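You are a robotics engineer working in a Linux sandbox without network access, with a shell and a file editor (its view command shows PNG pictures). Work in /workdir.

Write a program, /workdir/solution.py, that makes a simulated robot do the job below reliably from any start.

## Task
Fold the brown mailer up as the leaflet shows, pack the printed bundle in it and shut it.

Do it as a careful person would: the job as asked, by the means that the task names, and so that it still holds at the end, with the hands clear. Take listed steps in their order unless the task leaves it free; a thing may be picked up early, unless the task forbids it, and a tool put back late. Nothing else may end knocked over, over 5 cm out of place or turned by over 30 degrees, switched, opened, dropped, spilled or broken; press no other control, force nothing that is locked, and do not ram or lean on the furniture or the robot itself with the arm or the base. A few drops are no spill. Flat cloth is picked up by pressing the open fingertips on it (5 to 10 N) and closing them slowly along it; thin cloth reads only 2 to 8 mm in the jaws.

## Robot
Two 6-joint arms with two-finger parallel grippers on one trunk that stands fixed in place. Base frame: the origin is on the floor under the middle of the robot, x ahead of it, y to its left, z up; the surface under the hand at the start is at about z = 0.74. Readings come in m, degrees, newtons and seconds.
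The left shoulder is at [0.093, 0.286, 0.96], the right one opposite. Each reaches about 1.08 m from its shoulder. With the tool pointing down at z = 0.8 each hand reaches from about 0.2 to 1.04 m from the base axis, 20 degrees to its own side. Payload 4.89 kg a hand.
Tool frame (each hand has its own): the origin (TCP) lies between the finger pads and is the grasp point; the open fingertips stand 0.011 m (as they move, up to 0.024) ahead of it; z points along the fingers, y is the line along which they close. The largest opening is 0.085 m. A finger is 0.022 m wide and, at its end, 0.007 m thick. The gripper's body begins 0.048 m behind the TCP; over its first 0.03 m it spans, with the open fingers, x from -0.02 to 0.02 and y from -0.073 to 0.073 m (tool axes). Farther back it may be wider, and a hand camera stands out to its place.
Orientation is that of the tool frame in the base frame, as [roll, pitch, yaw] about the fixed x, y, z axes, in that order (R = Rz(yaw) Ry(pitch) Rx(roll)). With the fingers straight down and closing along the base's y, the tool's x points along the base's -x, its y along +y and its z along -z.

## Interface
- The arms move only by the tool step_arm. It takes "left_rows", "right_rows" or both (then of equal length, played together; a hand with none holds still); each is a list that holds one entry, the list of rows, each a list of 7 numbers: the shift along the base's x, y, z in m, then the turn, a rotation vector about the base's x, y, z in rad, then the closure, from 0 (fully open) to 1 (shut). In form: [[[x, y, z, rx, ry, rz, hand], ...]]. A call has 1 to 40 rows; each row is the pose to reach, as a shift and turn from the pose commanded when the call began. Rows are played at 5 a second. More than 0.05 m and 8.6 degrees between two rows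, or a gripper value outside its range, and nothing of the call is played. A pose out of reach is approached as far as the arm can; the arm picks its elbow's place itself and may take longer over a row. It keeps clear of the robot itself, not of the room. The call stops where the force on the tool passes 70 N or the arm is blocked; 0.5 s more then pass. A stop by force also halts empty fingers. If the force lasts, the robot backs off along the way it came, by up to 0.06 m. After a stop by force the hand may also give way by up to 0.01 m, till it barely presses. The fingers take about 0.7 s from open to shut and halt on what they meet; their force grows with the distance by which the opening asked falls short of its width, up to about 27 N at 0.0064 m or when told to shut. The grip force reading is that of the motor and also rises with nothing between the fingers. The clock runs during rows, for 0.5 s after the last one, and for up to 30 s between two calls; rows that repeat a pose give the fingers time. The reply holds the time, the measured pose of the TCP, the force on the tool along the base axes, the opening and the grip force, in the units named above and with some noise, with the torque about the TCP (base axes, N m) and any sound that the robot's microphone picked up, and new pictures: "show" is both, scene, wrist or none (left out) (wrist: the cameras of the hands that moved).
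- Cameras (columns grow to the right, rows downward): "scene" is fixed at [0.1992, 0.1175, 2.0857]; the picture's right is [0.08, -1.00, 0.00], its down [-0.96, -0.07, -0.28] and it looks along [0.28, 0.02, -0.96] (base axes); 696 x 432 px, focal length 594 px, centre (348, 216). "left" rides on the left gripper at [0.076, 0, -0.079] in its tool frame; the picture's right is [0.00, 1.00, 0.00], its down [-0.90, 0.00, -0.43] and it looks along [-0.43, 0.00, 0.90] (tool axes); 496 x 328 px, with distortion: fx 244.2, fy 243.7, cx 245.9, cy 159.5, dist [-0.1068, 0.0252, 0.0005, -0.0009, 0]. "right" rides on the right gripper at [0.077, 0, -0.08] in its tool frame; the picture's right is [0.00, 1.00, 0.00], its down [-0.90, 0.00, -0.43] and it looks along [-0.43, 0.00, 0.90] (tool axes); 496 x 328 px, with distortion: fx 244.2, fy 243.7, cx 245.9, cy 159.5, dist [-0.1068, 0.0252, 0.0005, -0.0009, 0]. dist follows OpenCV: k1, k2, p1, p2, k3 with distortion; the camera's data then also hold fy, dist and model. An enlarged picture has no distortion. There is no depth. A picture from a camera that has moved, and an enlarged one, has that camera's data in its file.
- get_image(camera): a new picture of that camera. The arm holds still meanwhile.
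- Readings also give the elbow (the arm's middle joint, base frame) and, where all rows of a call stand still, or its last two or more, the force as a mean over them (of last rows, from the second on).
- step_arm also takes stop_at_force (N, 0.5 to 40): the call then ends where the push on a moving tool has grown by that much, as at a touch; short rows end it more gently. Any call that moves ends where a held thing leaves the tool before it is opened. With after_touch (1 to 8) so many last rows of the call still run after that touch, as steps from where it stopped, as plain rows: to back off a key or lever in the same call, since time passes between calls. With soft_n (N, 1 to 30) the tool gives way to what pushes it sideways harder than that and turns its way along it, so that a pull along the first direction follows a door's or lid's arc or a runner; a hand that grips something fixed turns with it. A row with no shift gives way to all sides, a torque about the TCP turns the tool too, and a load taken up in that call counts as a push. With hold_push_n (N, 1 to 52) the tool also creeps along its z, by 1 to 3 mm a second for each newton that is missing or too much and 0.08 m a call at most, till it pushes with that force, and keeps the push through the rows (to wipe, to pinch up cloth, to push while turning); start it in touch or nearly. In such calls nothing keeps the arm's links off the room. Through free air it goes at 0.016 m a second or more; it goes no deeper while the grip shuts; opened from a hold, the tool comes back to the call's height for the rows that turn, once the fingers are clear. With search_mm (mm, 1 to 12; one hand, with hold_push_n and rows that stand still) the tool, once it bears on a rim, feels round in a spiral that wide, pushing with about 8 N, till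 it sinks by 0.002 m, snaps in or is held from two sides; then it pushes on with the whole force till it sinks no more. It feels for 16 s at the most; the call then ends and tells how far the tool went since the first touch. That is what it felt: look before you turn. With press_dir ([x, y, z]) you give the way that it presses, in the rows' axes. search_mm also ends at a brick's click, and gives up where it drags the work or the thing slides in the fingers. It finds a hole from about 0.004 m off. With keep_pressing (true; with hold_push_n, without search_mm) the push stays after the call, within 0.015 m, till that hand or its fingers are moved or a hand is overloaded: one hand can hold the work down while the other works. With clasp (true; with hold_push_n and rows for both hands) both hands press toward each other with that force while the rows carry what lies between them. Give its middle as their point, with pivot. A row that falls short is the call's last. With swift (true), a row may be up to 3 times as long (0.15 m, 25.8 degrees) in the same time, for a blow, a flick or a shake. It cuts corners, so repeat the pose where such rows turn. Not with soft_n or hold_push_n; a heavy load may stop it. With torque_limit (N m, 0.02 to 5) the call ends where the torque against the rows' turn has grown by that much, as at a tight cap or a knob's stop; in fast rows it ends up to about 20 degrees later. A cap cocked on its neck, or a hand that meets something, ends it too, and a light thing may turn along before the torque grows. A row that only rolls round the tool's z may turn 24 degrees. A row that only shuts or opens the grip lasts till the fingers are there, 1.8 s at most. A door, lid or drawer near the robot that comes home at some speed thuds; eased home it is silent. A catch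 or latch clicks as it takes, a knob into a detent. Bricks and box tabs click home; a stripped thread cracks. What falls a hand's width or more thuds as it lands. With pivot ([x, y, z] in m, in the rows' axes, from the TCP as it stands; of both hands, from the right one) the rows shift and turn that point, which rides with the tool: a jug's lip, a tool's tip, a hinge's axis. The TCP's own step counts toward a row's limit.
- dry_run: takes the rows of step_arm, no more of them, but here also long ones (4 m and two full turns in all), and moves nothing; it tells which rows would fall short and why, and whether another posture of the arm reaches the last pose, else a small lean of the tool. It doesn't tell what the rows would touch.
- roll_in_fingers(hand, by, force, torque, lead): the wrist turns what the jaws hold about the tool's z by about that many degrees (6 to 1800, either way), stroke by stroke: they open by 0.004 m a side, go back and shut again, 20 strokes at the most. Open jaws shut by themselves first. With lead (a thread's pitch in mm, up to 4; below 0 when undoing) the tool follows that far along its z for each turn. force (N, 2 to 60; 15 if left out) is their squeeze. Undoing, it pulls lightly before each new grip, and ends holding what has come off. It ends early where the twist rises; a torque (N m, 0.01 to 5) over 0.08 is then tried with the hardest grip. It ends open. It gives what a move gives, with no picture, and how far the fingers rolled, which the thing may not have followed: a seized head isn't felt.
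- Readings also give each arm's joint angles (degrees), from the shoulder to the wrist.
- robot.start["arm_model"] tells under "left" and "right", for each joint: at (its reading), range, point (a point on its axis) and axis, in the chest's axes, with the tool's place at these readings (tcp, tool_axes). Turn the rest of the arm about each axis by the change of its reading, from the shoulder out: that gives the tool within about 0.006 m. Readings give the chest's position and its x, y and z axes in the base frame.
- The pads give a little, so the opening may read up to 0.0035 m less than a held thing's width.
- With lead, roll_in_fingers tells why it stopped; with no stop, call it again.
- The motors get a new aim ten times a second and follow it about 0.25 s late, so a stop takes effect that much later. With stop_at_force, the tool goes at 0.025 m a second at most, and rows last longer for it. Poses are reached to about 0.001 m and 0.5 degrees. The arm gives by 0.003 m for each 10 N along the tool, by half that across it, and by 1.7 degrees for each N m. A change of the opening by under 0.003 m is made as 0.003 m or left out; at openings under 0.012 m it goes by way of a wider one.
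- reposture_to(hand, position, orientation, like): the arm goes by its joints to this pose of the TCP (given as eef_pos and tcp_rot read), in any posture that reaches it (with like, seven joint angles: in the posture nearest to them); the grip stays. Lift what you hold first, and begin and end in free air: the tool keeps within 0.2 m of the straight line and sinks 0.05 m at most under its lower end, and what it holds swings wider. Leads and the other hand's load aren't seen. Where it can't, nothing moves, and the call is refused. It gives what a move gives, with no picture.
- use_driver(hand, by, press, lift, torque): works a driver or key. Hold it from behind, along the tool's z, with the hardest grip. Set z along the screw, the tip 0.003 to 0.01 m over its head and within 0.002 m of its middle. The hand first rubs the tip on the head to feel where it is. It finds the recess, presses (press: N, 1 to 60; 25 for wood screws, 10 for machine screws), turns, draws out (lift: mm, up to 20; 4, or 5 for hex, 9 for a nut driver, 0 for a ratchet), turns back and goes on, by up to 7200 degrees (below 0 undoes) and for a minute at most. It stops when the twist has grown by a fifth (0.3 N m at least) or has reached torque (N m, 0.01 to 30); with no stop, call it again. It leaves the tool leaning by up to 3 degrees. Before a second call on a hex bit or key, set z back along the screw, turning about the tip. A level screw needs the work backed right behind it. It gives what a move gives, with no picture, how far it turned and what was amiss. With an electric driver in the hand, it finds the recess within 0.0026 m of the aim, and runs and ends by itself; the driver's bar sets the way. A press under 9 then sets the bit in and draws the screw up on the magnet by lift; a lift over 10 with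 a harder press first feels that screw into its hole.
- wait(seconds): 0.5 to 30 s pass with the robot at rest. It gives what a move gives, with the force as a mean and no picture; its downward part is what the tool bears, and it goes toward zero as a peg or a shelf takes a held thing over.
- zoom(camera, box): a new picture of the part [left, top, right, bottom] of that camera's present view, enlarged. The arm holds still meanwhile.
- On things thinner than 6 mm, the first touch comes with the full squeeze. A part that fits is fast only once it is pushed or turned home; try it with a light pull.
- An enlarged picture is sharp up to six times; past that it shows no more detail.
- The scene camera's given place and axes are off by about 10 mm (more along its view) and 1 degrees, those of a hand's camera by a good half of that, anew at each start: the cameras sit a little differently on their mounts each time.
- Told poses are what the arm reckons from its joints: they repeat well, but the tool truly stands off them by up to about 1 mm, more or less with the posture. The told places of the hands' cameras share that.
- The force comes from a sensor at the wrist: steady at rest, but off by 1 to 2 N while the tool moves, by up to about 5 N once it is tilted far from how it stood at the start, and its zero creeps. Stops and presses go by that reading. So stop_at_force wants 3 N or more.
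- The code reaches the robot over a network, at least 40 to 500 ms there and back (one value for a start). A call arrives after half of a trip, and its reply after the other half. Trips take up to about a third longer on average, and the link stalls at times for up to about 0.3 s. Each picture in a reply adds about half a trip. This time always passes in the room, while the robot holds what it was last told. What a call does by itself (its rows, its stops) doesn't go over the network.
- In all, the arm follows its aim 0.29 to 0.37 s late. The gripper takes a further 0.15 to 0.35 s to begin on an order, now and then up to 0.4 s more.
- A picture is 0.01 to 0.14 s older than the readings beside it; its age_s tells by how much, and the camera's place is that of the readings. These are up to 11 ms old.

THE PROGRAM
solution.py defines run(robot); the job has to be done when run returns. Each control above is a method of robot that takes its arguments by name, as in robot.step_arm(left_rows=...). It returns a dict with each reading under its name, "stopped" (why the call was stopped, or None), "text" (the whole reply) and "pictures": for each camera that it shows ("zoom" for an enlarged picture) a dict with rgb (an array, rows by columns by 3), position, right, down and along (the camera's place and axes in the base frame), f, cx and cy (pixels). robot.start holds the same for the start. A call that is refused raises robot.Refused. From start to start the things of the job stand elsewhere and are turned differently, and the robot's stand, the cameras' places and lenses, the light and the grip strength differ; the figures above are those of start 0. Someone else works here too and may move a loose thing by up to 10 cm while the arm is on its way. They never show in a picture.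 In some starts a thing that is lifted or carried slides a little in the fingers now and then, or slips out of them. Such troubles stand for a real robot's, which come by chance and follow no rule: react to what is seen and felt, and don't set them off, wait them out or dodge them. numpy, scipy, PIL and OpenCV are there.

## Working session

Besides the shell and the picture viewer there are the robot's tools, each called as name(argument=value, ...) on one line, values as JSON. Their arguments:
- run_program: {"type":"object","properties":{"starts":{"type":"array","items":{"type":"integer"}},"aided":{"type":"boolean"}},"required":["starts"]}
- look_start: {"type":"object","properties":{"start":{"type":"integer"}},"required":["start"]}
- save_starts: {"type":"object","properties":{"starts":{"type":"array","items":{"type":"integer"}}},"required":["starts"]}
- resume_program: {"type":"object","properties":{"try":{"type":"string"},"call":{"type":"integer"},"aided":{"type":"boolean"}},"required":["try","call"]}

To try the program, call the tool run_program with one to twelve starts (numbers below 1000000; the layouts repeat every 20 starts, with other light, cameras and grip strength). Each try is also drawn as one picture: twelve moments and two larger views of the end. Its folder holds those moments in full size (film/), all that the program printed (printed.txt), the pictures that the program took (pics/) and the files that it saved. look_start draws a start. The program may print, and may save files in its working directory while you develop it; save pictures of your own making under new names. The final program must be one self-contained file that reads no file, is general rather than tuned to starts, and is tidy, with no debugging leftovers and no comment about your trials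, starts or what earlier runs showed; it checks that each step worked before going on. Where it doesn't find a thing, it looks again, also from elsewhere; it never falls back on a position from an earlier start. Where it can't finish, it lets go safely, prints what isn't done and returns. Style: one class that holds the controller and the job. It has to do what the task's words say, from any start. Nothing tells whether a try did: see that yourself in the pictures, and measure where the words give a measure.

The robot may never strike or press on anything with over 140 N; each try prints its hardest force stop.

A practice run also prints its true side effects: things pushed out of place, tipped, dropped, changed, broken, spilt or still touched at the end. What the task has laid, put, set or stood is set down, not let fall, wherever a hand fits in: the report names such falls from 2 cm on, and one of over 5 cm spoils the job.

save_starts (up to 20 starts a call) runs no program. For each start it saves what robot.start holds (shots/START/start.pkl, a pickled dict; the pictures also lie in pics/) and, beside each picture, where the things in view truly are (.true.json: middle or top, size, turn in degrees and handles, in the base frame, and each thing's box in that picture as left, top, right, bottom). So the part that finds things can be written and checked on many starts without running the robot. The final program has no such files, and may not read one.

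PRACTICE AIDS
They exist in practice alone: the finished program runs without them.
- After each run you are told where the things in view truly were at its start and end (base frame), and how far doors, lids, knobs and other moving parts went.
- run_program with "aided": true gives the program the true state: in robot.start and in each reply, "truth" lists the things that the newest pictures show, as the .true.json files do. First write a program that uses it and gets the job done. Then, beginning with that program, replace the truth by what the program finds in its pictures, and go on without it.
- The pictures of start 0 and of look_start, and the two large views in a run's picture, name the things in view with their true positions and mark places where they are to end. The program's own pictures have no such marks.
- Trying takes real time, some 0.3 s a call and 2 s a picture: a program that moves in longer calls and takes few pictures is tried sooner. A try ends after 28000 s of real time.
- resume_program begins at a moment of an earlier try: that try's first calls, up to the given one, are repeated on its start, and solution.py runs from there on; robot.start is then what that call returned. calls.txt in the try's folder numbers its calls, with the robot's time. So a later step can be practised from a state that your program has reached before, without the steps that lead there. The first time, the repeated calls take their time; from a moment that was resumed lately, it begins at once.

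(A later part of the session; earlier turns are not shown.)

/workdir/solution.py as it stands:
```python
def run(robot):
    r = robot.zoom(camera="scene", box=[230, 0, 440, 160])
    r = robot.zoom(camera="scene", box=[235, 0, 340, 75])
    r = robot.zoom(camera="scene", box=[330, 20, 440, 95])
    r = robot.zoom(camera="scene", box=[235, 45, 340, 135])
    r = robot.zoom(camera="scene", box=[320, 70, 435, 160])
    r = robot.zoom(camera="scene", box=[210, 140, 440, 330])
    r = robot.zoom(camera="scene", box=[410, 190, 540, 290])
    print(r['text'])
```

View /workdir/dev/a.png

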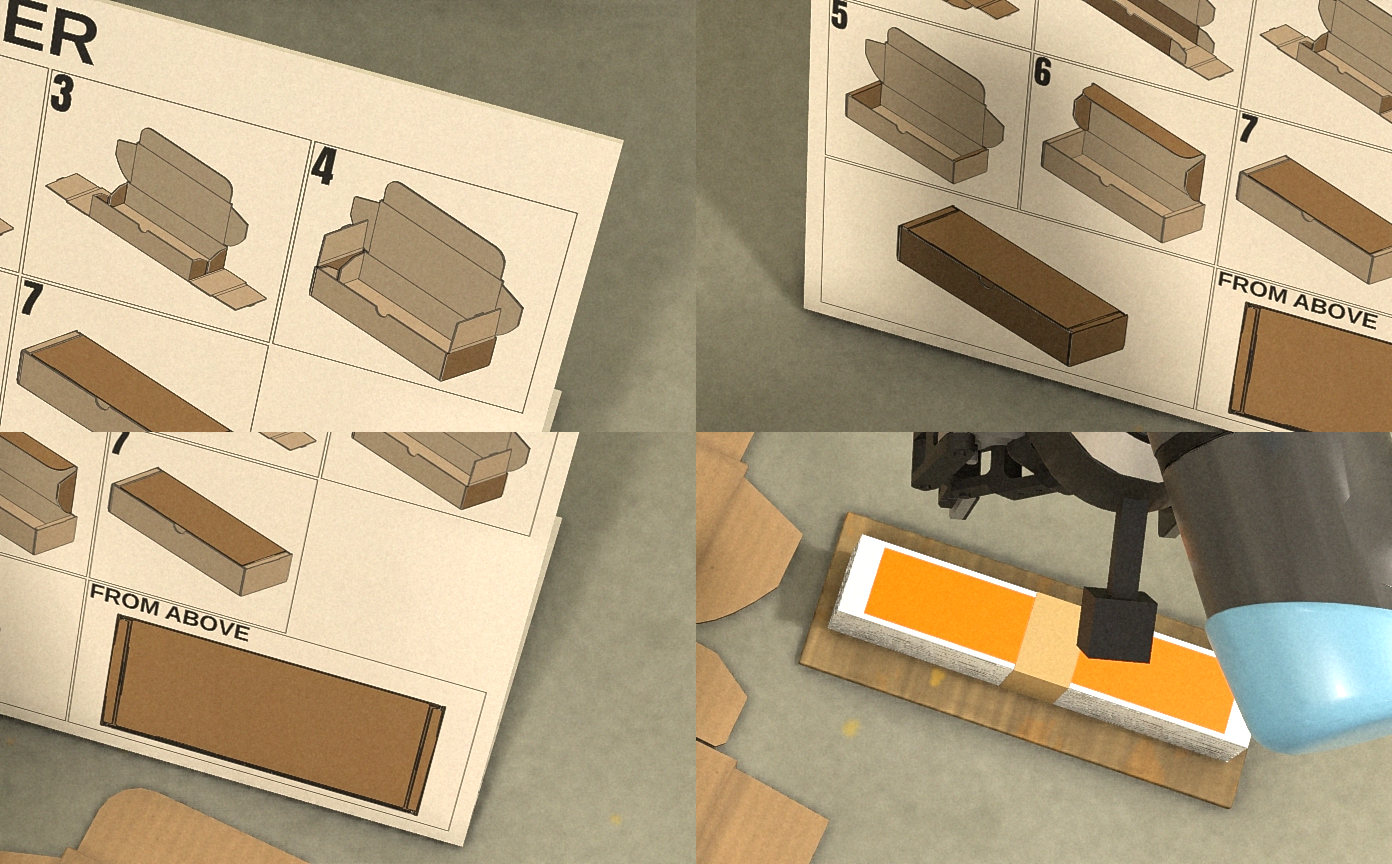

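```bash
cd /workdir; cat > dev/geom.py <<'E'
import json, numpy as np, collections, pickle
acc=collections.defaultdict(lambda: collections.defaultdict(list))
for s in range(20):
    T=json.load(open(f'shots/{s}/pics/000_scene.true.json'))['things']
    D={t['name']:t for t in T}
    m=D['brown mailer']; c=np.array(m['centre'])
    a=np.array(D['brown mailer left inner wall']['centre']) if 'brown mailer left inner wall' in D else None
    b=np.array(D['brown mailer right inner wall']['centre'])
    if a is None: continue
    yaw=np.arctan2(*(b-a)[[1,0]])
    R=np.array([[np.cos(yaw),-np.sin(yaw),0],[np.sin(yaw),np.cos(yaw),0],[0,0,1]])
    c=(a+b+c)/3
    for t in T:
        if 'mailer' in t['name'] and 'leaflet' not in t['name']:
            for k in ('centre','pivot','top'):
                if k in t: acc[t['name']][k].append(R.T@(np.array(t[k])-c))
            if 'handles' in t: acc[t['name']]['h'].append(R.T@(np.array(t['handles'][0])-c))
            if 'axis' in t: acc[t['name']]['axis'].append(R.T@np.array(t['axis'])/1000)
    l=D.get('mailer leaflet')
    st=pickle.load(open(f'shots/{s}/start.pkl','rb'))
    print(s,round(np.degrees(yaw),1),c.round(3),l and ({k:v for k,v in l.items() if k not in('name','box')}, (R.T@(np.array(l['centre'])-c)).round(3)), st['left_eef_pos'],st['right_eef_pos'],st['chest position'],st['pictures']['scene']['position'])
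for n in sorted(acc):
    print(n.ljust(32),{k:(np.mean(v,0)*1000).round(1).tolist() for k,v in acc[n].items()},len(acc[n]['centre']))
E
python3 dev/geom.py; pip list 2>/dev/null | head -50
```

```text
0 -111.5 [0.491 0.186 0.741] None [0.5035, 0.3915, 1.0762] [0.5485, -0.1147, 1.014] [-0.0, 0.0002, 0.9599] [0.1992 0.1175 2.0857]
1 -105.9 [0.385 0.17  0.741] None [0.5998, 0.4529, 1.0647] [0.5455, -0.129, 1.0215] [-0.0, 0.0001, 0.9599] [0.2307 0.8216 1.3099]Traceback (most recent call last):
  File "/workdir/dev/geom.py", line 8, in <module>
    b=np.array(D['brown mailer right inner wall']['centre'])
               ~^^^^^^^^^^^^^^^^^^^^^^^^^^^^^^^^^
KeyError: 'brown mailer right inner wall'
```

```bash
cd /workdir; python3 - <<'E'
s=open('dev/geom.py').read()
s=s.replace("b=np.array(D['brown mailer right inner wall']['centre'])\n    if a is None: continue","if a is None or 'brown mailer right inner wall' not in D: continue\n    b=np.array(D['brown mailer right inner wall']['centre'])")
open('dev/geom.py','w').write(s)
E
python3 dev/geom.py; pip list 2>/dev/null | head -50
```

```text
0 -111.5 [0.491 0.186 0.741] None [0.5035, 0.3915, 1.0762] [0.5485, -0.1147, 1.014] [-0.0, 0.0002, 0.9599] [0.1992 0.1175 2.0857]
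1 -105.9 [0.385 0.17  0.741] None [0.5998, 0.4529, 1.0647] [0.5455, -0.129, 1.0215] [-0.0, 0.0001, 0.9599] [0.2307 0.8216 1.3099]
3 -93.2 [0.404 0.228 0.741] None [0.4907, 0.4216, 1.0746] [0.5604, -0.0131, 1.0177] [-0.0, 0.0001, 0.9602] [0.1481 0.1438 1.7294]
4 -97.3 [0.452 0.171 0.741] ({'centre': [0.826, 0.299, 0.873], 'size': [0.42, 0.193, 0.265], 'yaw': -84.0, 'tilt': 0, 'foot_top_z': [0.74, 1.005]}, array([-0.174,  0.355,  0.132])) [0.569, 0.3244, 1.0322] [0.5537, -0.0863, 0.9726] [-0.0001, 0.0001, 0.9599] [ 0.3488 -0.086   1.7415]
5 -88.3 [0.424 0.274 0.741] ({'centre': [0.773, 0.34, 0.873], 'size': [0.42, 0.193, 0.265], 'yaw': -86.0, 'tilt': 0, 'foot_top_z': [0.74, 1.005]}, array([-0.055,  0.351,  0.132])) [0.5328, 0.4877, 1.0755] [0.4723, 0.0442, 1.0784] [-0.0002, 0.0002, 0.96] [0.2541 0.2552 1.7627]
8 -86.2 [0.383 0.177 0.741] ({'centre': [0.767, 0.193, 0.873], 'size': [0.42, 0.193, 0.265], 'yaw': -94.0, 'tilt': 0, 'foot_top_z': [0.74, 1.005]}, array([0.01 , 0.384, 0.132])) [0.5473, 0.372, 1.0631] [0.5553, -0.073, 1.0672] [0.0002, -0.0, 0.9599] [0.1605 0.143  1.709 ]
9 -66.4 [0.417 0.185 0.741] None [0.4894, 0.3728, 1.0721] [0.5474, -0.1202, 1.0539] [-0.0, 0.0002, 0.96] [0.2786 0.2211 1.7235]
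10 -107.2 [0.398 0.033 0.741] ({'centre': [0.836, 0.121, 0.873], 'size': [0.42, 0.193, 0.265], 'yaw': -107.0, 'tilt': 0, 'foot_top_z': [0.74, 1.005]}, array([-0.213,  0.392,  0.132])) [0.6793, 0.2683, 1.0032] [0.5117, -0.2282, 1.0135] [-0.0, 0.0001, 0.9599] [ 0.2045 -0.0827  1.7891]
13 -73.4 [0.382 0.1   0.741] ({'centre': [0.815, 0.044, 0.873], 'size': [0.42, 0.193, 0.265], 'yaw': -82.0, 'tilt': 0, 'foot_top_z': [0.74, 1.005]}, array([0.178, 0.399, 0.132])) [0.6262, 0.2593, 1.017] [0.6936, -0.3589, 0.9812] [0.0, 0.0001, 0.9599] [ 0.1831 -0.1384  1.7456]
14 -98.4 [0.453 0.221 0.741] ({'centre': [0.816, 0.249, 0.873], 'size': [0.42, 0.193, 0.265], 'yaw': -93.0, 'tilt': 0, 'foot_top_z': [0.74, 1.005]}, array([-0.081,  0.355,  0.132])) [0.6499, 0.4702, 1.0623] [0.5487, -0.1103, 1.0125] [-0.0, 0.0, 0.9599] [0.2033 0.0227 1.7166]
15 -108.5 [0.403 0.218 0.741] None [0.6018, 0.527, 1.0512] [0.5524, -0.0934, 1.0383] [-0.0, 0.0, 0.9601] [0.1503 0.0837 1.7714]
16 -98.5 [0.432 0.26  0.741] None [0.5289, 0.5649, 0.9764] [0.5599, -0.0131, 1.0485] [0.0001, 0.0001, 0.96] [ 0.2587 -0.0755  1.7212]
brown mailer                     {'centre': [0.0, -0.1, 0.0]} 12
brown mailer back wall           {'centre': [-0.2, 77.8, 0.0], 'pivot': [-0.0, 51.2, 0.0], 'axis': [1.0, 0.0, 0.0]} 3
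brown mailer inside              {'top': [0.0, 3.9, 2.0]} 0
brown mailer left back ear       {'centre': [-146.2, 76.6, 0.0], 'pivot': [-123.9, 78.6, 0.0], 'h': [-163.5, 72.7, 0.0], 'axis': [0.0, 1.0, 0.0]} 12
brown mailer left front ear      {'centre': [-146.0, -76.8, 0.0], 'pivot': [-124.1, -78.7, 0.0], 'h': [-163.6, -73.2, 0.0], 'axis': [0.0, 1.0, 0.0]} 2
brown mailer left inner wall     {'centre': [-212.9, 0.0, 0.0], 'pivot': [-186.9, 0.0, 0.0], 'h': [-231.0, -0.2, 0.0], 'axis': [0.0, 1.0, 0.0]} 12
brown mailer left lid wing       {'centre': [-135.1, 155.1, 0.0], 'pivot': [-116.2, 152.8, 0.0], 'h': [-151.9, 165.9, 0.0], 'axis': [0.0, 1.0, 0.0]} 11
brown mailer left outer wall     {'centre': [-154.1, -0.0, 0.0], 'pivot': [-127.3, -0.2, 0.0], 'axis': [0.0, 1.0, 0.0]} 11
brown mailer left wall top       {'centre': [-183.9, -0.1, 0.0], 'pivot': [-180.2, 0.0, 0.0], 'axis': [0.0, 1.0, 0.0]} 12
brown mailer lid                 {'centre': [-0.1, 154.3, 0.0], 'pivot': [0.0, 104.4, 0.0], 'axis': [1.0, -0.0, 0.0]} 8
brown mailer right back ear      {'centre': [146.4, 76.5, 0.0], 'pivot': [123.8, 78.8, 0.0], 'h': [163.3, 72.7, 0.0], 'axis': [-0.0, -1.0, 0.0]} 11
brown mailer right front ear     {'centre': [146.0, -76.5, 0.0], 'pivot': [123.7, -79.0, 0.0], 'h': [163.0, -72.9, 0.0], 'axis': [-0.0, -1.0, 0.0]} 5
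brown mailer right inner wall    {'centre': [212.9, 0.0, 0.0], 'pivot': [187.1, -0.1, 0.0], 'h': [231.2, -0.2, 0.0], 'axis': [-0.0, -1.0, 0.0]} 12
brown mailer right lid wing      {'centre': [135.1, 155.2, 0.0], 'pivot': [116.1, 152.7, 0.0], 'h': [152.1, 165.9, 0.0], 'axis': [-0.0, -1.0, 0.0]} 11
brown mailer right outer wall    {'centre': [154.1, -0.0, 0.0], 'pivot': [127.2, -0.2, 0.0], 'axis': [-0.0, -1.0, 0.0]} 11
brown mailer right wall top      {'centre': [183.7, 0.0, 0.0], 'pivot': [180.3, 0.0, 0.0], 'axis': [-0.0, -1.0, 0.0]} 11
brown mailer tuck flap           {'centre': [0.1, 227.3, 0.0], 'pivot': [0.2, 204.1, 0.0], 'h': [0.3, 242.3, 0.0], 'axis': [1.0, -0.0, 0.0]} 7
```

View /workdir/dev/m1.png

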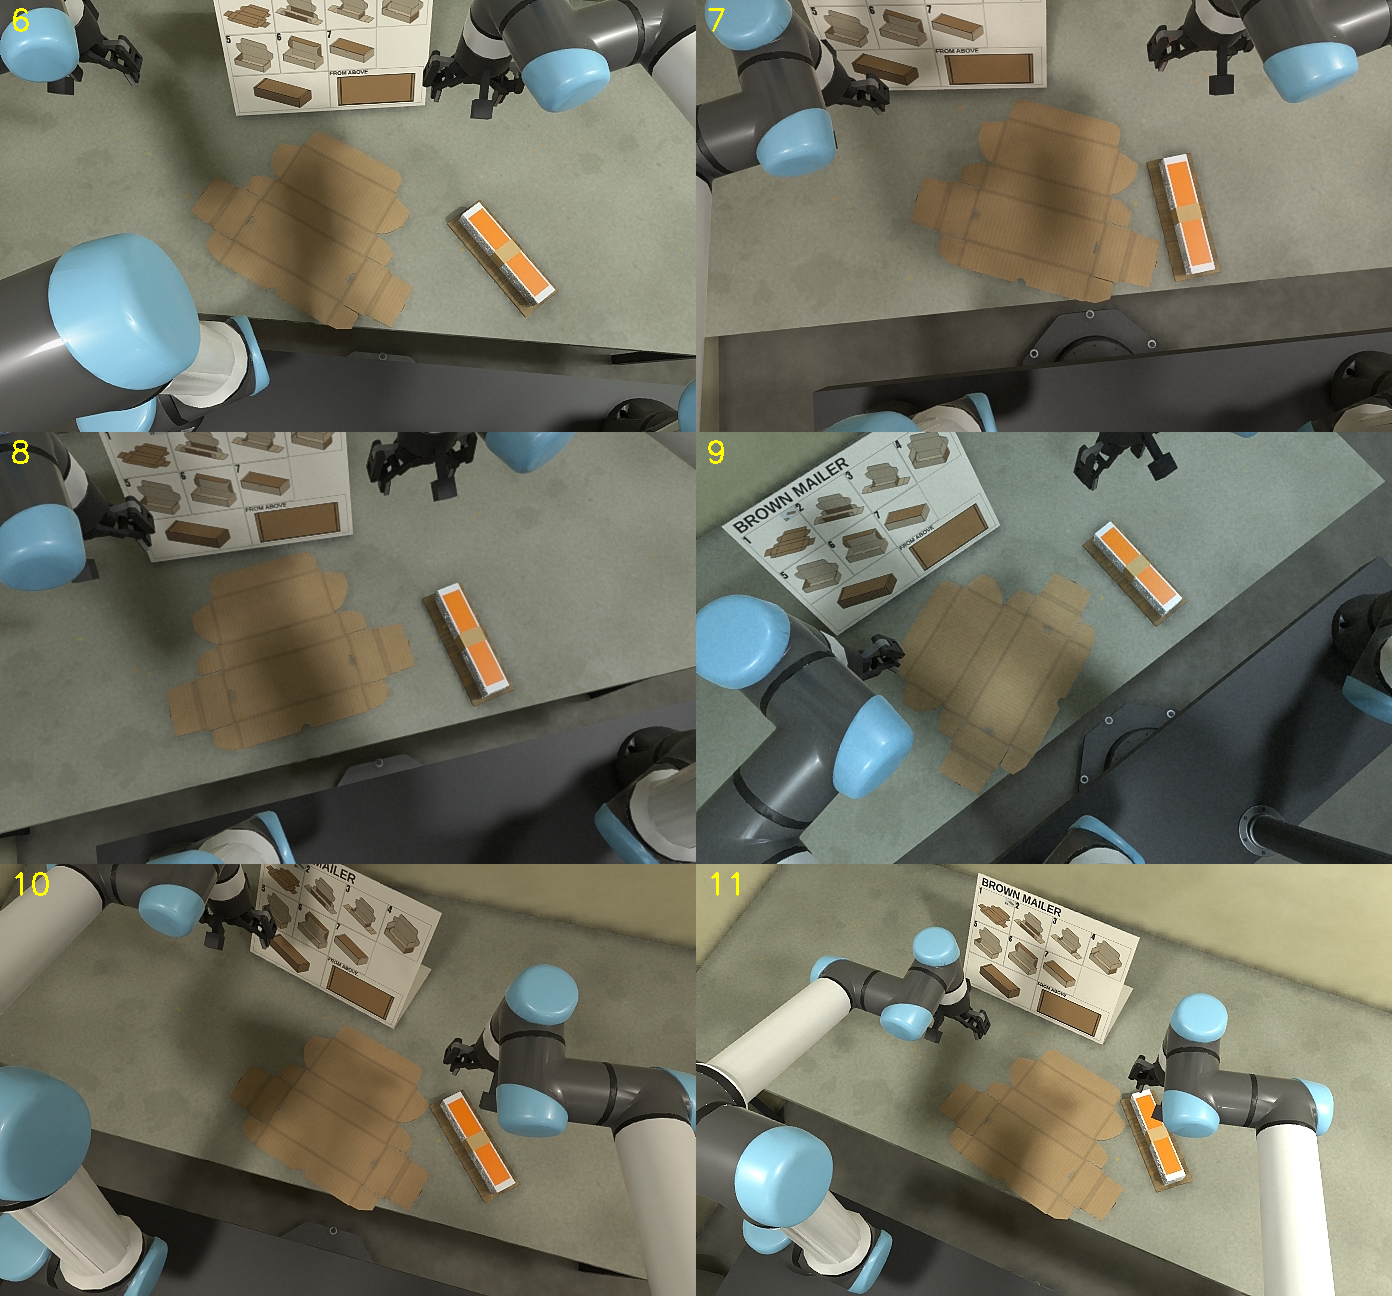

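```bash
cd /workdir; cat > dev/lib.py <<'E'
import numpy as np, cv2, json, time
from scipy.spatial.transform import Rotation as Rot, Slerp
np.set_printoptions(precision=1, suppress=True, linewidth=160)
V = lambda *a: np.array(a, float)
def unit(v): v=np.asarray(v,float); return v/np.linalg.norm(v)
def Rz(a): return Rot.from_euler('z',a,degrees=True)
def Rx(a): return Rot.from_euler('x',a,degrees=True)
def Ry(a): return Rot.from_euler('y',a,degrees=True)
DOWN = Rot.from_euler('xyz',[180,0,180],degrees=True)
# tool in the mailer's frame: fingers down, closing along x, camera toward -y (the front)
BASE = Rz(90)*DOWN
def tool(spin=0, lean_x=0, lean_y=0):
    "spin about vertical, then the wrist leans toward +x / +y by these degrees"
    return Rx(-lean_y)*Ry(lean_x)*Rz(spin)*BASE
def tipz(w):
    s=(w/2-5.0)/57.0
    return 24.0-57.0*(1-np.sqrt(1-s*s))
class Lib:
    def __init__(s, robot):
        s.robot=robot; s.r=robot.start; s.cmd={}; s.n=0
        for h in ('left','right'): s.sync(h); 
        s.o=V(0,0,740); s.R=Rz(-90); s.truth={}; s.note(s.r)
    def note(s,r):
        s.r=r
        t=r.get('truth')
        if t:
            if isinstance(t,dict): t=t['things']
            s.last={x['name'].replace('brown mailer ',''):x for x in t}
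            s.truth.update(s.last)
        return r
    def meas(s,h):
        return V(*s.r[h+'_eef_pos'])*1000, Rot.from_euler('xyz',s.r[h+'_tcp_rot'],degrees=True)
    def sync(s,h):
        p,R=s.meas(h); w=s.cmd[h][2] if h in s.cmd else (min(85,s.r[h+'_width']*1000) if s.r[h+'_width']>0.002 else 0)
        s.cmd[h]=(p,R,w)
    def frame_truth(s):
        T=s.truth; c=V(*T['brown mailer']['centre'])*1000; yaw=T['brown mailer']['yaw']
        A=[];B=[]
        for n,q in {'left outer wall':(-127.2,0),'right outer wall':(127.2,0),'brown mailer':(0,0),'back wall':(0,51.3),'front wall':(0,-51.3)}.items():
            if n in s.last: A.append(q); B.append(V(*s.last[n].get('pivot',s.last[n]['centre']))[:2]*1000)
        if len(A)>=3:
            A=np.array(A);B=np.array(B); a=A-A.mean(0); b=B-B.mean(0)
            yaw=np.degrees(np.arctan2((a[:,0]*b[:,1]-a[:,1]*b[:,0]).sum(),(a*b).sum()))
            c[:2]=B.mean(0)-Rz(yaw).apply([*A.mean(0),0])[:2]
        s.o=V(c[0],c[1],740); s.R=Rz(yaw)
        print('frame',s.o,round(yaw,2))
    def P(s,p,R,w,off=(0,0,0)):
        "base pose of the TCP whose fingertip (plus off, tool axes) is at p of the mailer's frame"
        Rb=s.R*R
        return (s.o+s.R.apply(p)-Rb.apply(V(0,0,tipz(w))+V(*off)),Rb,w)
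    def tip(s,h,off=(0,0,0)):
        p,R=s.meas(h)
        return s.R.inv().apply(p+R.apply(V(0,0,tipz(s.r[h+'_width']*1000))+V(*off))-s.o)
    def force(s,h): return s.R.inv().apply(s.r[h+'_contact_force'])
    def go(s,left=None,right=None,step=30,turn=8,rest=0,show='none',**kw):
        paths={h:([p] if isinstance(p,tuple) else list(p)) for h,p in (('left',left),('right',right)) if p is not None}
        n=max(len(p) for p in paths.values())
        for h,p in paths.items(): paths[h]=[s.cmd[h]]+p+[p[-1]]*(n-len(p))
        rows={h:[] for h in paths}
        for i in range(n):
            k=1
            for h,p in paths.items():
                a,b=p[i],p[i+1]
                k=max(k,int(np.ceil(max(np.linalg.norm(b[0]-a[0])/step,np.degrees((b[1]*a[1].inv()).magnitude())/turn)-1e-6)))
            for h,p in paths.items():
                a,b=p[i],p[i+1]; rv=(b[1]*a[1].inv()).as_rotvec()
                for j in range(1,k+1):
                    t=j/k; rows[h].append((a[0]+(b[0]-a[0])*t,Rot.from_rotvec(rv*t)*a[1],a[2]+(b[2]-a[2])*t))
        for h in rows: rows[h]+= [rows[h][-1]]*rest
        N=len(next(iter(rows.values())))
        for i in range(0,N,40):
            args={}
            for h in rows:
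                p0,R0,_=s.cmd[h]
                args[h+'_rows']=[[[*map(float,(p-p0)/1000),*map(float,(R*R0.inv()).as_rotvec()),float(np.clip(1-w/85,0,1))] for p,R,w in rows[h][i:i+40]]]
            r=s.note(s.robot.step_arm(show=show if i+40>=N else 'none',**args,**kw)); s.n+=1
            for h in rows: s.cmd[h]=rows[h][i:i+40][-1]
            if r['stopped'] or 'hold_push_n' in kw:
                for h in rows: s.sync(h)
                if r['stopped']: print('  stopped:',r['stopped']); break
        return r
    def st(s,tag=''):
        print(f"[{s.n}] t={s.r['t']:.0f} {tag}", *[f"{h[0]}: tip {s.tip(h)} F {s.force(h)} w {s.r[h+'_width']*1000:.1f} e {np.linalg.norm(s.meas(h)[0]-s.cmd[h][0]):.1f}" for h in ('left','right')])
    def ang(s,look=True):
        if look: s.note(s.robot.get_image(camera='scene')); s.n+=1
        m=s.last.get('brown mailer')
        print('     ',m and (s.R.inv().apply(V(*m['centre'])*1000-s.o),m['yaw'],m['tilt']),{''.join(w[0] for w in k.split()).upper():v['now'] for k,v in s.last.items() if 'now' in v})
    def wait(s,t): s.note(s.robot.wait(seconds=t)); s.n+=1
    def zoom(s,p=(0,0,0),half=200,cam='scene'):
        c=s.cam if hasattr(s,'cam') else s.robot.start['pictures'].get('scene')
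        if c is None: c=s.robot.get_image(camera='scene')['pictures']['scene']; s.n+=1
        s.cam=c
        d=(s.o+s.R.apply(p))/1000-c['position']; z=d@c['along']
        u=c['cx']+c['f']*(d@c['right'])/z; v=c['cy']+c['f']*(d@c['down'])/z; a=c['f']*half/1000/z
        s.note(s.robot.zoom(camera='scene',box=[int(max(0,u-a)),int(max(0,v-a*.62)),int(min(696,u+a)),int(min(432,v+a*.62))])); s.n+=1
E
cat > dev/mk.sh <<'E'
#!/bin/bash
cat /workdir/dev/lib.py /workdir/dev/$1 > /workdir/solution.py
E
chmod +x dev/mk.sh
cat > dev/e1.py <<'E'
def run(robot):
    s=Lib(robot); s.frame_truth(); t0=time.time()
    # finger length at several openings, on the bare table
    R=tool()
    s.go(right=s.P((230,-110,100),R,85))
    print(s.r['text']); print(s.r.keys()); s.ang(False)
    for w in (85,70,55,40,20,0):
        s.go(right=s.P((230,-110,8),R,w),rest=4); s.st(f'w={w}')
        s.go(right=s.P((230,-110,-6),R,w),step=1,stop_at_force=4); s.st('touch')
        if w==85: print(s.r['text'])
        s.wait(0.5); s.st('wait')
        s.go(right=s.P((230,-110,8),R,w)); s.st('up')
    print('real',time.time()-t0)
    s.go(right=s.P((230,-110,100),R,0))
    s.go(left=s.P((-80,10,60),tool(0,-25),0),right=s.P((60,-120,60),R,0)); s.st()
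    s.go(left=s.P((-80,10,8),tool(0,-25),0),right=s.P((60,-120,10),R,0),show='both'); s.st()
    s.zoom()
    print('real',time.time()-t0)
E
dev/mk.sh e1.py
```

```text
(no output)
```

run_program(starts=[4], aided=true)

```text
start 4: the program ran to its end; ended at 48 s after 29 calls; force stops 0; side effects: none; picture: runs/003_start4/film.png
truly, at the start (base frame, m): brown mailer middle [0.452, 0.171, 0.741], turned -97.0 degrees; printed bundle middle [0.529, -0.143, 0.766], turned -156.0 degrees; brown mailer inside top [0.456, 0.17, 0.743], turned -97.0 degrees; bundle board middle [0.529, -0.143, 0.743], turned 114.0 degrees; brown mailer right lid wing middle [0.589, 0.017, 0.741], turned to 0.0 degrees (shut 90.0, open 0.0); brown mailer right back ear middle [0.51, 0.016, 0.741], turned to 0.0 degrees (shut 90.0, open 0.0); brown mailer right inner wall middle [0.425, -0.04, 0.741], turned to 0.0 degrees (shut 90.0, open 0.0); brown mailer right wall top middle [0.429, -0.012, 0.741], turned to 0.0 degrees (shut 90.0, open 0.0); brown mailer right outer wall middle [0.433, 0.018, 0.741], turned to -0.0 degrees (shut 90.0, open 0.0); brown mailer left back ear middle [0.547, 0.306, 0.741], turned to 0.0 degrees (shut 90.0, open 0.0); brown mailer left lid wing middle [0.623, 0.285, 0.741], turned to 0.0 degrees (shut 90.0, open 0.0); brown mailer left outer wall middle [0.472, 0.324, 0.741], turned to -0.0 degrees (shut 90.0, open 0.0); brown mailer left wall top middle [0.476, 0.353, 0.741], turned to 0.0 degrees (shut 90.0, open 0.0); brown mailer left inner wall middle [0.479, 0.382, 0.741], turned to 0.0 degrees (shut 90.0, open 0.0); brown mailer right front ear middle [0.358, 0.036, 0.741], turned to -0.0 degrees (shut 90.0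, open 0.0); mailer leaflet middle [0.826, 0.299, 0.873], turned -84.0 degrees
truly, at the end (base frame, m): brown mailer middle [0.452, 0.171, 0.741], turned -97.0 degrees; printed bundle middle [0.529, -0.143, 0.766], turned -156.0 degrees; brown mailer inside top [0.456, 0.17, 0.743], turned -97.0 degrees; brown mailer left outer wall middle [0.472, 0.324, 0.741], turned to -0.0 degrees (shut 90.0, open 0.0); brown mailer front wall middle [0.375, 0.181, 0.741], turned to 0.0 degrees (shut 90.0, open 0.0); brown mailer left back ear middle [0.547, 0.306, 0.741], turned to 0.0 degrees (shut 90.0, open 0.0); brown mailer left wall top middle [0.476, 0.353, 0.741], turned to 0.0 degrees (shut 90.0, open 0.0); brown mailer right front ear middle [0.358, 0.036, 0.741], turned to -0.0 degrees (shut 90.0, open 0.0); brown mailer left front ear middle [0.395, 0.326, 0.741], turned to -0.0 degrees (shut 90.0, open 0.0); brown mailer back wall middle [0.53, 0.161, 0.741], turned to -0.0 degrees (shut 90.0, open 0.0); brown mailer left inner wall middle [0.479, 0.382, 0.741], turned to 0.0 degrees (shut 90.0, open 0.0); brown mailer left lid wing middle [0.623, 0.285, 0.741], turned to 0.0 degrees (shut 90.0, open 0.0); brown mailer right outer wall middle [0.433, 0.018, 0.741], turned to -0.0 degrees (shut 90.0, open 0.0); brown mailer lid middle [0.605, 0.151, 0.741], turned to -0.0 degrees (shut 90.0, open 0.0); brown mailer right wall top middle [0.429, -0.012, 0.741], turned to 0.0 degrees (shut 90.0, open 0.0); brown mailer right inner wall middle [0.425, -0.04, 0.741], turned to 0.0 degrees (shut 90.0, open 0.0)
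truly, parts that move: brown mailer right lid wing turns from 90 (shut) to 0 (open) degrees: 0 at the start, 0 to 0 on the way, 0 at the end; brown mailer right back ear turns from 90 (shut) to 0 (open) degrees: 0 at the start, 0 to 0 on the way, 0 at the end; brown mailer right inner wall turns from 90 (shut) to 0 (open) degrees: 0 at the start, 0 to 0 on the way, 0 at the end; brown mailer right wall top turns from 90 (shut) to 0 (open) degrees: 0 at the start, 0 to 0 on the way, 0 at the end; brown mailer right outer wall turns from 90 (shut) to 0 (open) degrees: -0 at the start, -0 to -0 on the way, -0 at the end; brown mailer left back ear turns from 90 (shut) to 0 (open) degrees: 0 at the start, 0 to 0 on the way, 0 at the end; brown mailer left lid wing turns from 90 (shut) to 0 (open) degrees: 0 at the start, 0 to 0 on the way, 0 at the end; brown mailer left outer wall turns from 90 (shut) to 0 (open) degrees: -0 at the start, -0 to -0 on the way, -0 at the end
11.1    8.3] F [ 0.5  0.1 -0.4] w 55.1 e 1.2
[14] t=24 w=40 l: tip [-166.9   96.7  282.3] F [ 0.4  0.2 -0.2] w 85.1 e 0.0 r: tip [ 230.6 -110.4    7.7] F [ 0.5 -0.5 -1.3] w 40.3 e 0.9
  stopped: stopped in row 10 (right hand): the force on the tool changed by as much as was asked; the commanded pose now lies on the row's line, as far along as the tool got
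[15] t=27 touch l: tip [-166.9   96.7  282.3] F [ 0.2  0.4 -0.1] w 85.1 e 0.0 r: tip [ 230.1 -110.6    0.7] F [0.5 0.3 0.4] w 40.3 e 0.0
[16] t=28 wait l: tip [-166.9   96.7  282.3] F [0.3 0.3 0. ] w 85.1 e 0.0 r: tip [ 230.2 -110.5    0.7] F [ 0.5  0.5 -0.1] w 40.3 e 0.1
[17] t=29 up l: tip [-166.9   96.7  282.3] F [-0.1  0.4 -0.2] w 85.1 e 0.0 r: tip [ 230.3 -110.3    8.3] F [ 0.5 -0.  -0.7] w 40.3 e 0.6
[18] t=31 w=20 l: tip [-166.8   96.8  282.3] F [0.3 0.3 0. ] w 85.1 e 0.1 r: tip [ 229.5 -110.1    8.1] F [-0.4  0.  -0.8] w 20.5 e 0.6
  stopped: stopped in row 10 (right hand): the force on the tool changed by as much as was asked; the commanded pose now lies on the row's line, as far along as the tool got
[19] t=33 touch l: tip [-166.8   96.8  282.3] F [-0.2  0.6 -0.1] w 85.1 e 0.1 r: tip [ 230.4 -110.2    0.4] F [ 0.5 -0.   0.3] w 20.5 e 0.0
[20] t=35 wait l: tip [-166.9   96.7  282.3] F [0.3 0.2 0.1] w 85.1 e 0.0 r: tip [ 230.4 -110.2    0.4] F [ 0.2 -0.1  0.3] w 20.5 e 0.0
[21] t=36 up l: tip [-166.9   96.8  282.3] F [0.2 0.3 0.2] w 85.1 e 0.1 r: tip [ 229.5 -110.     7.5] F [0.5 0.4 0. ] w 20.5 e 0.7
[22] t=38 w=0 l: tip [-166.9   96.7  282.3] F [0.2 0.4 0.1] w 85.1 e 0.0 r: tip [ 229.5 -110.     7.5] F [ 0.3  0.5 -0.2] w 0.0 e 0.7
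  stopped: stopped in row 10 (right hand): the force on the tool changed by as much as was asked; the commanded pose now lies on the row's line, as far along as the tool got
[23] t=40 touch l: tip [-166.8   96.8  282.3] F [-0.1  0.4  0.1] w 85.1 e 0.1 r: tip [ 229.3 -109.9    0.1] F [0.6 0.1 0.4] w 0.0 e 0.0
[24] t=41 wait l: tip [-166.8   96.8  282.3] F [-0.1  0.6  0.1] w 85.1 e 0.1 r: tip [ 229.3 -109.9    0.1] F [0.2 0.3 0.7] w 0.0 e 0.0
[25] t=42 up l: tip [-166.9   96.8  282.3] F [0.2 0.4 0.2] w 85.1 e 0.1 r: tip [ 230.4 -110.5    8. ] F [ 0.5  0.3 -0.5] w 0.0 e 0.6
real 25.321075677871704
[27] t=46  l: tip [-79.9  10.3  60. ] F [-1.3  2.1  3.2] w 0.0 e 0.2 r: tip [  60.6 -120.1   59.8] F [0.9 0.4 0.3] w 0.0 e 0.6
[28] t=48  l: tip [-79.9  10.    8.5] F [-0.9  1.7  1.6] w 0.0 e 0.6 r: tip [  60.8 -119.9    9.9] F [ 0.6 -0.2  0.3] w 0.0 e 0.8
real 30.5667507648468
```

```bash
cd /workdir; d=$(ls -d runs/* | tail -1); cat $d/printed.txt; ls $d/pics
```

```text
frame [452. 171. 740.] -97.24
t: 2.7
left_eef_pos: [0.569, 0.3243, 1.0322]
left_tcp_rot: [-180.0, 0.0, -180.0]
left_contact_force: [-0.3, -0.1, -0.1]
left_ft_torque: [0.01, -0.05, -0.01]
left_width: 0.0851
left_grasp_force: 0.0
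left_joint angles: [-4.4, 3.2, 0.0, 103.0, 106.2, 90.0, -4.4]
left_elbow: [0.085, 0.4149, 1.3841]
right_eef_pos: [0.3139, -0.0434, 0.85]
right_tcp_rot: [-179.9, -0.1, 172.7]
right_contact_force: [-0.1, 0.1, -0.2]
right_ft_torque: [0.01, -0.01, 0.0]
right_width: 0.0851
right_grasp_force: 0.1
right_joint angles: [38.9, 9.1, 0.0, 127.9, 137.0, 90.0, 46.2]
right_elbow: [0.108, -0.372, 1.38]
right joints allow a turn about the tool's z of: [120.0, -220.0]
chest position: [-0.0001, 0.0001, 0.9599]
chest axes: [[1.0, 0.0, 0.0], [0.0, 1.0, 0.0], [0.0, 0.0, 1.0]]
dict_keys(['stopped', 'text', 't', 'left_eef_pos', 'left_tcp_rot', 'left_contact_force', 'left_ft_torque', 'left_width', 'left_grasp_force', 'left_joint angles', 'left_elbow', 'right_eef_pos', 'right_tcp_rot', 'right_contact_force', 'right_ft_torque', 'right_width', 'right_grasp_force', 'right_joint angles', 'right_elbow', "right joints allow a turn about the tool's z of", 'chest position', 'chest axes', 'truth', 'pictures'])
      (array([0., 0., 1.]), -97.0, 0) {'RFE': -0.0, 'RIW': 0.0, 'RWT': 0.0, 'ROW': -0.0, 'RBE': 0.0, 'FW': 0.0, 'LBE': 0.0, 'LLW': 0.0, 'RLW': 0.0, 'LOW': -0.0, 'LWT': 0.0, 'LIW': 0.0}
[2] t=5 w=85 l: tip [-166.9   96.7  282.3] F [0.1 0.3 0.2] w 85.1 e 0.0 r: tip [ 229.7 -110.     8. ] F [ 0.  -0.3  0.1] w 85.1 e 0.3
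  stopped: stopped in row 10 (right hand): the force on the tool changed by as much as was asked; the commanded pose now lies on the row's line, as far along as the tool got
[3] t=8 touch l: tip [-166.8   96.8  282.3] F [-0.   0.1  0.1] w 85.1 e 0.1 r: tip [ 229.7 -109.9    1.1] F [ 0.3 -0.4  0.7] w 85.1 e 0.0
t: 7.8
left_eef_pos: [0.569, 0.3243, 1.0322]
left_tcp_rot: [-180.0, 0.0, -180.0]
left_contact_force: [0.1, 0.0, 0.1]
left_ft_torque: [-0.01, 0.0, -0.01]
left_width: 0.0851
left_grasp_force: 0.1
left_joint angles: [-4.4, 3.2, 0.0, 103.0, 106.2, 90.0, -4.4]
left_elbow: [0.085, 0.4149, 1.3841]
right_eef_pos: [0.3141, -0.043, 0.751]
right_tcp_rot: [-180.0, -0.2, 172.7]
right_contact_force: [-0.4, -0.3, 0.7]
right_ft_torque: [0.06, -0.07, 0.02]
right_width: 0.0851
right_grasp_force: 0.3
right_joint angles: [38.8, 23.7, 0.0, 131.6, 155.1, 89.9, 46.1]
right_elbow: [0.1891, -0.307, 1.349]
right joints allow a turn about the tool's z of: [120.0, -220.0]
chest position: [-0.0001, 0.0001, 0.9599]
chest axes: [[1.0, 0.0, 0.0], [0.0, 1.0, 0.0], [0.0, 0.0, 1.0]]
stopped in row 10 (right hand): the force on the tool changed by as much as was asked; the commanded pose now lies on the row's line, as far along as the tool got
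[4] t=9 wait l: tip [-166.8   96.8  282.3] F [0.3 0.2 0. ] w 85.1 e 0.1 r: tip [ 229.7 -109.9    1.1] F [ 0.6 -0.5  1.3] w 85.1 e 0.0
[5] t=10 up l: tip [-166.9   96.7  282.3] F [0.1 0.2 0. ] w 85.1 e 0.0 r: tip [ 230.1 -109.8    7.6] F [0.2 0.4 0.3] w 85.1 e 0.4
[6] t=12 w=70 l: tip [-166.9   96.8  282.3] F [0.3 0.2 0. ] w 85.1 e 0.1 r: tip [ 230.8 -110.     7.7] F [ 0.3 -0.2  0. ] w 70.3 e 0.8
  stopped: stopped in row 10 (right hand): the force on the tool changed by as much as was asked; the commanded pose now lies on the row's line, as far along as the tool got
[7] t=14 touch l: tip [-166.8   96.8  282.3] F [0.1 0.2 0. ] w 85.1 e 0.1 r: tip [ 230.4 -109.9    0.8] F [ 0.7 -0.2  0.9] w 70.3 e 0.0
[8] t=15 wait l: tip [-166.8   96.8  282.3] F [0.1 0.4 0.2] w 85.1 e 0.1 r: tip [ 230.4 -109.9    0.8] F [ 0.6 -0.1  1. ] w 70.3 e 0.0
[9] t=16 up l: tip [-166.9   96.8  282.3] F [0.1 0.4 0.1] w 85.1 e 0.1 r: tip [ 230.4 -110.1    7.9] F [ 0.4 -0.2 -0.1] w 70.3 e 0.4
[10] t=18 w=55 l: tip [-166.9   96.7  282.3] F [ 0.3  0.2 -0.1] w 85.1 e 0.0 r: tip [ 230.3 -110.1    8.4] F [ 0.1 -0.8 -0.8] w 55.1 e 0.4
  stopped: stopped in row 10 (right hand): the force on the tool changed by as much as was asked; the commanded pose now lies on the row's line, as far along as the tool got
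[11] t=21 touch l: tip [-166.9   96.8  282.3] F [ 0.2  0.3 -0.1] w 85.1 e 0.1 r: tip [ 229.7 -109.8    0.7] F [ 0.4 -0.1  0.3] w 55.1 e 0.0
[12] t=22 wait l: tip [-166.9   96.7  282.3] F [0.4 0.1 0. ] w 85.1 e 0.0 r: tip [ 229.7 -109.8    0.7] F [-0.3 -0.1  0. ] w 55.1 e 0.0
[13] t=23 up l: tip [-166.9   96.8  282.3] F [0.1 0.4 0.1] w 85.1 e 0.1 r: tip [ 230.4 -111.1    8.3] F [ 0.5  0.1 -0.4] w 55.1 e 1.2
[14] t=24 w=40 l: tip [-166.9   96.7  282.3] F [ 0.4  0.2 -0.2] w 85.1 e 0.0 r: tip [ 230.6 -110.4    7.7] F [ 0.5 -0.5 -1.3] w 40.3 e 0.9
  stopped: stopped in row 10 (right hand): the force on the tool changed by as much as was asked; the commanded pose now lies on the row's line, as far along as the tool got
[15] t=27 touch l: tip [-166.9   96.7  282.3] F [ 0.2  0.4 -0.1] w 85.1 e 0.0 r: tip [ 230.1 -110.6    0.7] F [0.5 0.3 0.4] w 40.3 e 0.0
[16] t=28 wait l: tip [-166.9   96.7  282.3] F [0.3 0.3 0. ] w 85.1 e 0.0 r: tip [ 230.2 -110.5    0.7] F [ 0.5  0.5 -0.1] w 40.3 e 0.1
[17] t=29 up l: tip [-166.9   96.7  282.3] F [-0.1  0.4 -0.2] w 85.1 e 0.0 r: tip [ 230.3 -110.3    8.3] F [ 0.5 -0.  -0.7] w 40.3 e 0.6
[18] t=31 w=20 l: tip [-166.8   96.8  282.3] F [0.3 0.3 0. ] w 85.1 e 0.1 r: tip [ 229.5 -110.1    8.1] F [-0.4  0.  -0.8] w 20.5 e 0.6
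  stopped: stopped in row 10 (right hand): the force on the tool changed by as much as was asked; the commanded pose now lies on the row's line, as far along as the tool got
[19] t=33 touch l: tip [-166.8   96.8  282.3] F [-0.2  0.6 -0.1] w 85.1 e 0.1 r: tip [ 230.4 -110.2    0.4] F [ 0.5 -0.   0.3] w 20.5 e 0.0
[20] t=35 wait l: tip [-166.9   96.7  282.3] F [0.3 0.2 0.1] w 85.1 e 0.0 r: tip [ 230.4 -110.2    0.4] F [ 0.2 -0.1  0.3] w 20.5 e 0.0
[21] t=36 up l: tip [-166.9   96.8  282.3] F [0.2 0.3 0.2] w 85.1 e 0.1 r: tip [ 229.5 -110.     7.5] F [0.5 0.4 0. ] w 20.5 e 0.7
[22] t=38 w=0 l: tip [-166.9   96.7  282.3] F [0.2 0.4 0.1] w 85.1 e 0.0 r: tip [ 229.5 -110.     7.5] F [ 0.3  0.5 -0.2] w 0.0 e 0.7
  stopped: stopped in row 10 (right hand): the force on the tool changed by as much as was asked; the commanded pose now lies on the row's line, as far along as the tool got
[23] t=40 touch l: tip [-166.8   96.8  282.3] F [-0.1  0.4  0.1] w 85.1 e 0.1 r: tip [ 229.3 -109.9    0.1] F [0.6 0.1 0.4] w 0.0 e 0.0
[24] t=41 wait l: tip [-166.8   96.8  282.3] F [-0.1  0.6  0.1] w 85.1 e 0.1 r: tip [ 229.3 -109.9    0.1] F [0.2 0.3 0.7] w 0.0 e 0.0
[25] t=42 up l: tip [-166.9   96.8  282.3] F [0.2 0.4 0.2] w 85.1 e 0.1 r: tip [ 230.4 -110.5    8. ] F [ 0.5  0.3 -0.5] w 0.0 e 0.6
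real 25.321075677871704
[27] t=46  l: tip [-79.9  10.3  60. ] F [-1.3  2.1  3.2] w 0.0 e 0.2 r: tip [  60.6 -120.1   59.8] F [0.9 0.4 0.3] w 0.0 e 0.6
[28] t=48  l: tip [-79.9  10.    8.5] F [-0.9  1.7  1.6] w 0.0 e 0.6 r: tip [  60.8 -119.9    9.9] F [ 0.6 -0.2  0.3] w 0.0 e 0.8
real 30.5667507648468
000_left.json
000_left.png
000_right.json
000_right.png
000_scene.json
000_scene.png
035_left.json
035_left.png
035_right.json
035_right.png
035_scene.json
035_scene.png
036_zoom.json
036_zoom.png
```

```bash
cd /workdir; cat > dev/pics.py <<'E'
import sys,glob,cv2,numpy as np,os
# usage: pics.py [run] pattern [cols] [scale] [first] [count]
runs=sorted(glob.glob('/workdir/runs/*'),key=os.path.getmtime)
a=sys.argv[1:]
d=runs[-1] if a[0]=='-' else glob.glob(f'/workdir/runs/{a[0]}_*')[0]
fs=sorted([f for p in a[1].split(',') for f in glob.glob(f'{d}/{p}.png') if not os.path.basename(f).startswith('000_')])
cols=int(a[2]) if len(a)>2 else 2; sc=float(a[3]) if len(a)>3 else 1
if len(a)>4: fs=fs[int(a[4]):]
if len(a)>5: fs=fs[:int(a[5])]
W,H=int(696*sc),int(432*sc); ims=[]
for f in fs:
    im=cv2.imread(f); k=min(W/im.shape[1],H/im.shape[0]); im=cv2.resize(im,None,fx=k,fy=k,interpolation=cv2.INTER_AREA)[:H,:W]
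    g=min(2.0,125/max(im.mean(),1)); im=np.clip(im*g,0,255).astype('uint8')
    t=np.zeros((H,W,3),'uint8'); t[:im.shape[0],:im.shape[1]]=im
    cv2.putText(t,os.path.basename(f)[:-4],(4,14),0,.45,(0,255,255),1); ims.append(t)
while len(ims)%cols: ims.append(np.zeros((H,W,3),'uint8'))
cv2.imwrite('/workdir/dev/a.png',np.vstack([np.hstack(ims[i:i+cols]) for i in range(0,len(ims),cols)]))
print(d,len(fs))
E
python3 dev/pics.py - 'pics/*' 2 0.8; tail -12 runs/003_start4/calls.txt
```

```text
/workdir/runs/003_start4 4
18 30.8 s step_arm
19 33.4 s step_arm
20 34.6 s wait
21 35.5 s step_arm
22 37.7 s step_arm
23 40.3 s step_arm
24 41.4 s wait
25 42.4 s step_arm
26 44.0 s step_arm
27 46.5 s step_arm
28 47.7 s step_arm
29 48.0 s zoom
```

View /workdir/dev/a.png

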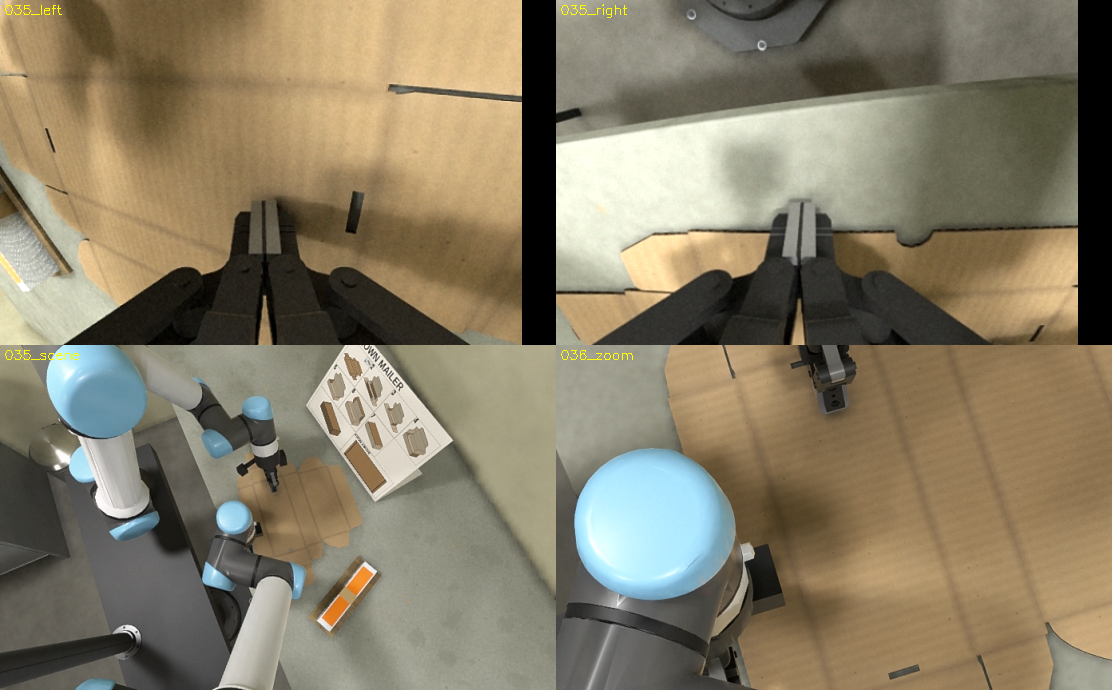

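```bash
cd /workdir; cat > dev/e2.py <<'E'
def run(robot):
    s=Lib(robot); s.o=V(452,171,740); s.R=Rz(-97.24)
    R=tool(); L=tool(0,-25)
    s.go(left=s.P((-80,10,2),L,0),right=s.P((60,-120,1.2),R,0),step=2,rest=3); s.st('down')
    def arc(a,r=53):
        a=np.radians(a); return s.P((60,-51.3-r*np.cos(a)-11,1.2+r*np.sin(a)),R,0)
    s.go(right=arc(0,51.5),step=1,rest=3); s.st('touch'); s.ang(False)
    for a in (4,8,15,25):
        s.go(right=arc(a,51),step=1,rest=3); s.st(f'a={a}'); s.ang(False)
    s.note(robot.get_image(camera='right'))
    def push(a,r=40):
        a=np.radians(a); return s.P((60,-51.3-r*np.cos(a)-11-1.5*np.sin(a),1.5+r*np.sin(a)-1.5*np.cos(a)),R,0)
    s.go(right=s.P((60,-118,22),R,0),step=2,rest=3); s.st('release'); s.ang(False)
    s.wait(5); s.ang(False)
    s.note(robot.get_image(camera='right'))
    s.note(robot.get_image(camera='left'))
E
dev/mk.sh e2.py
```

```text
(no output)
```

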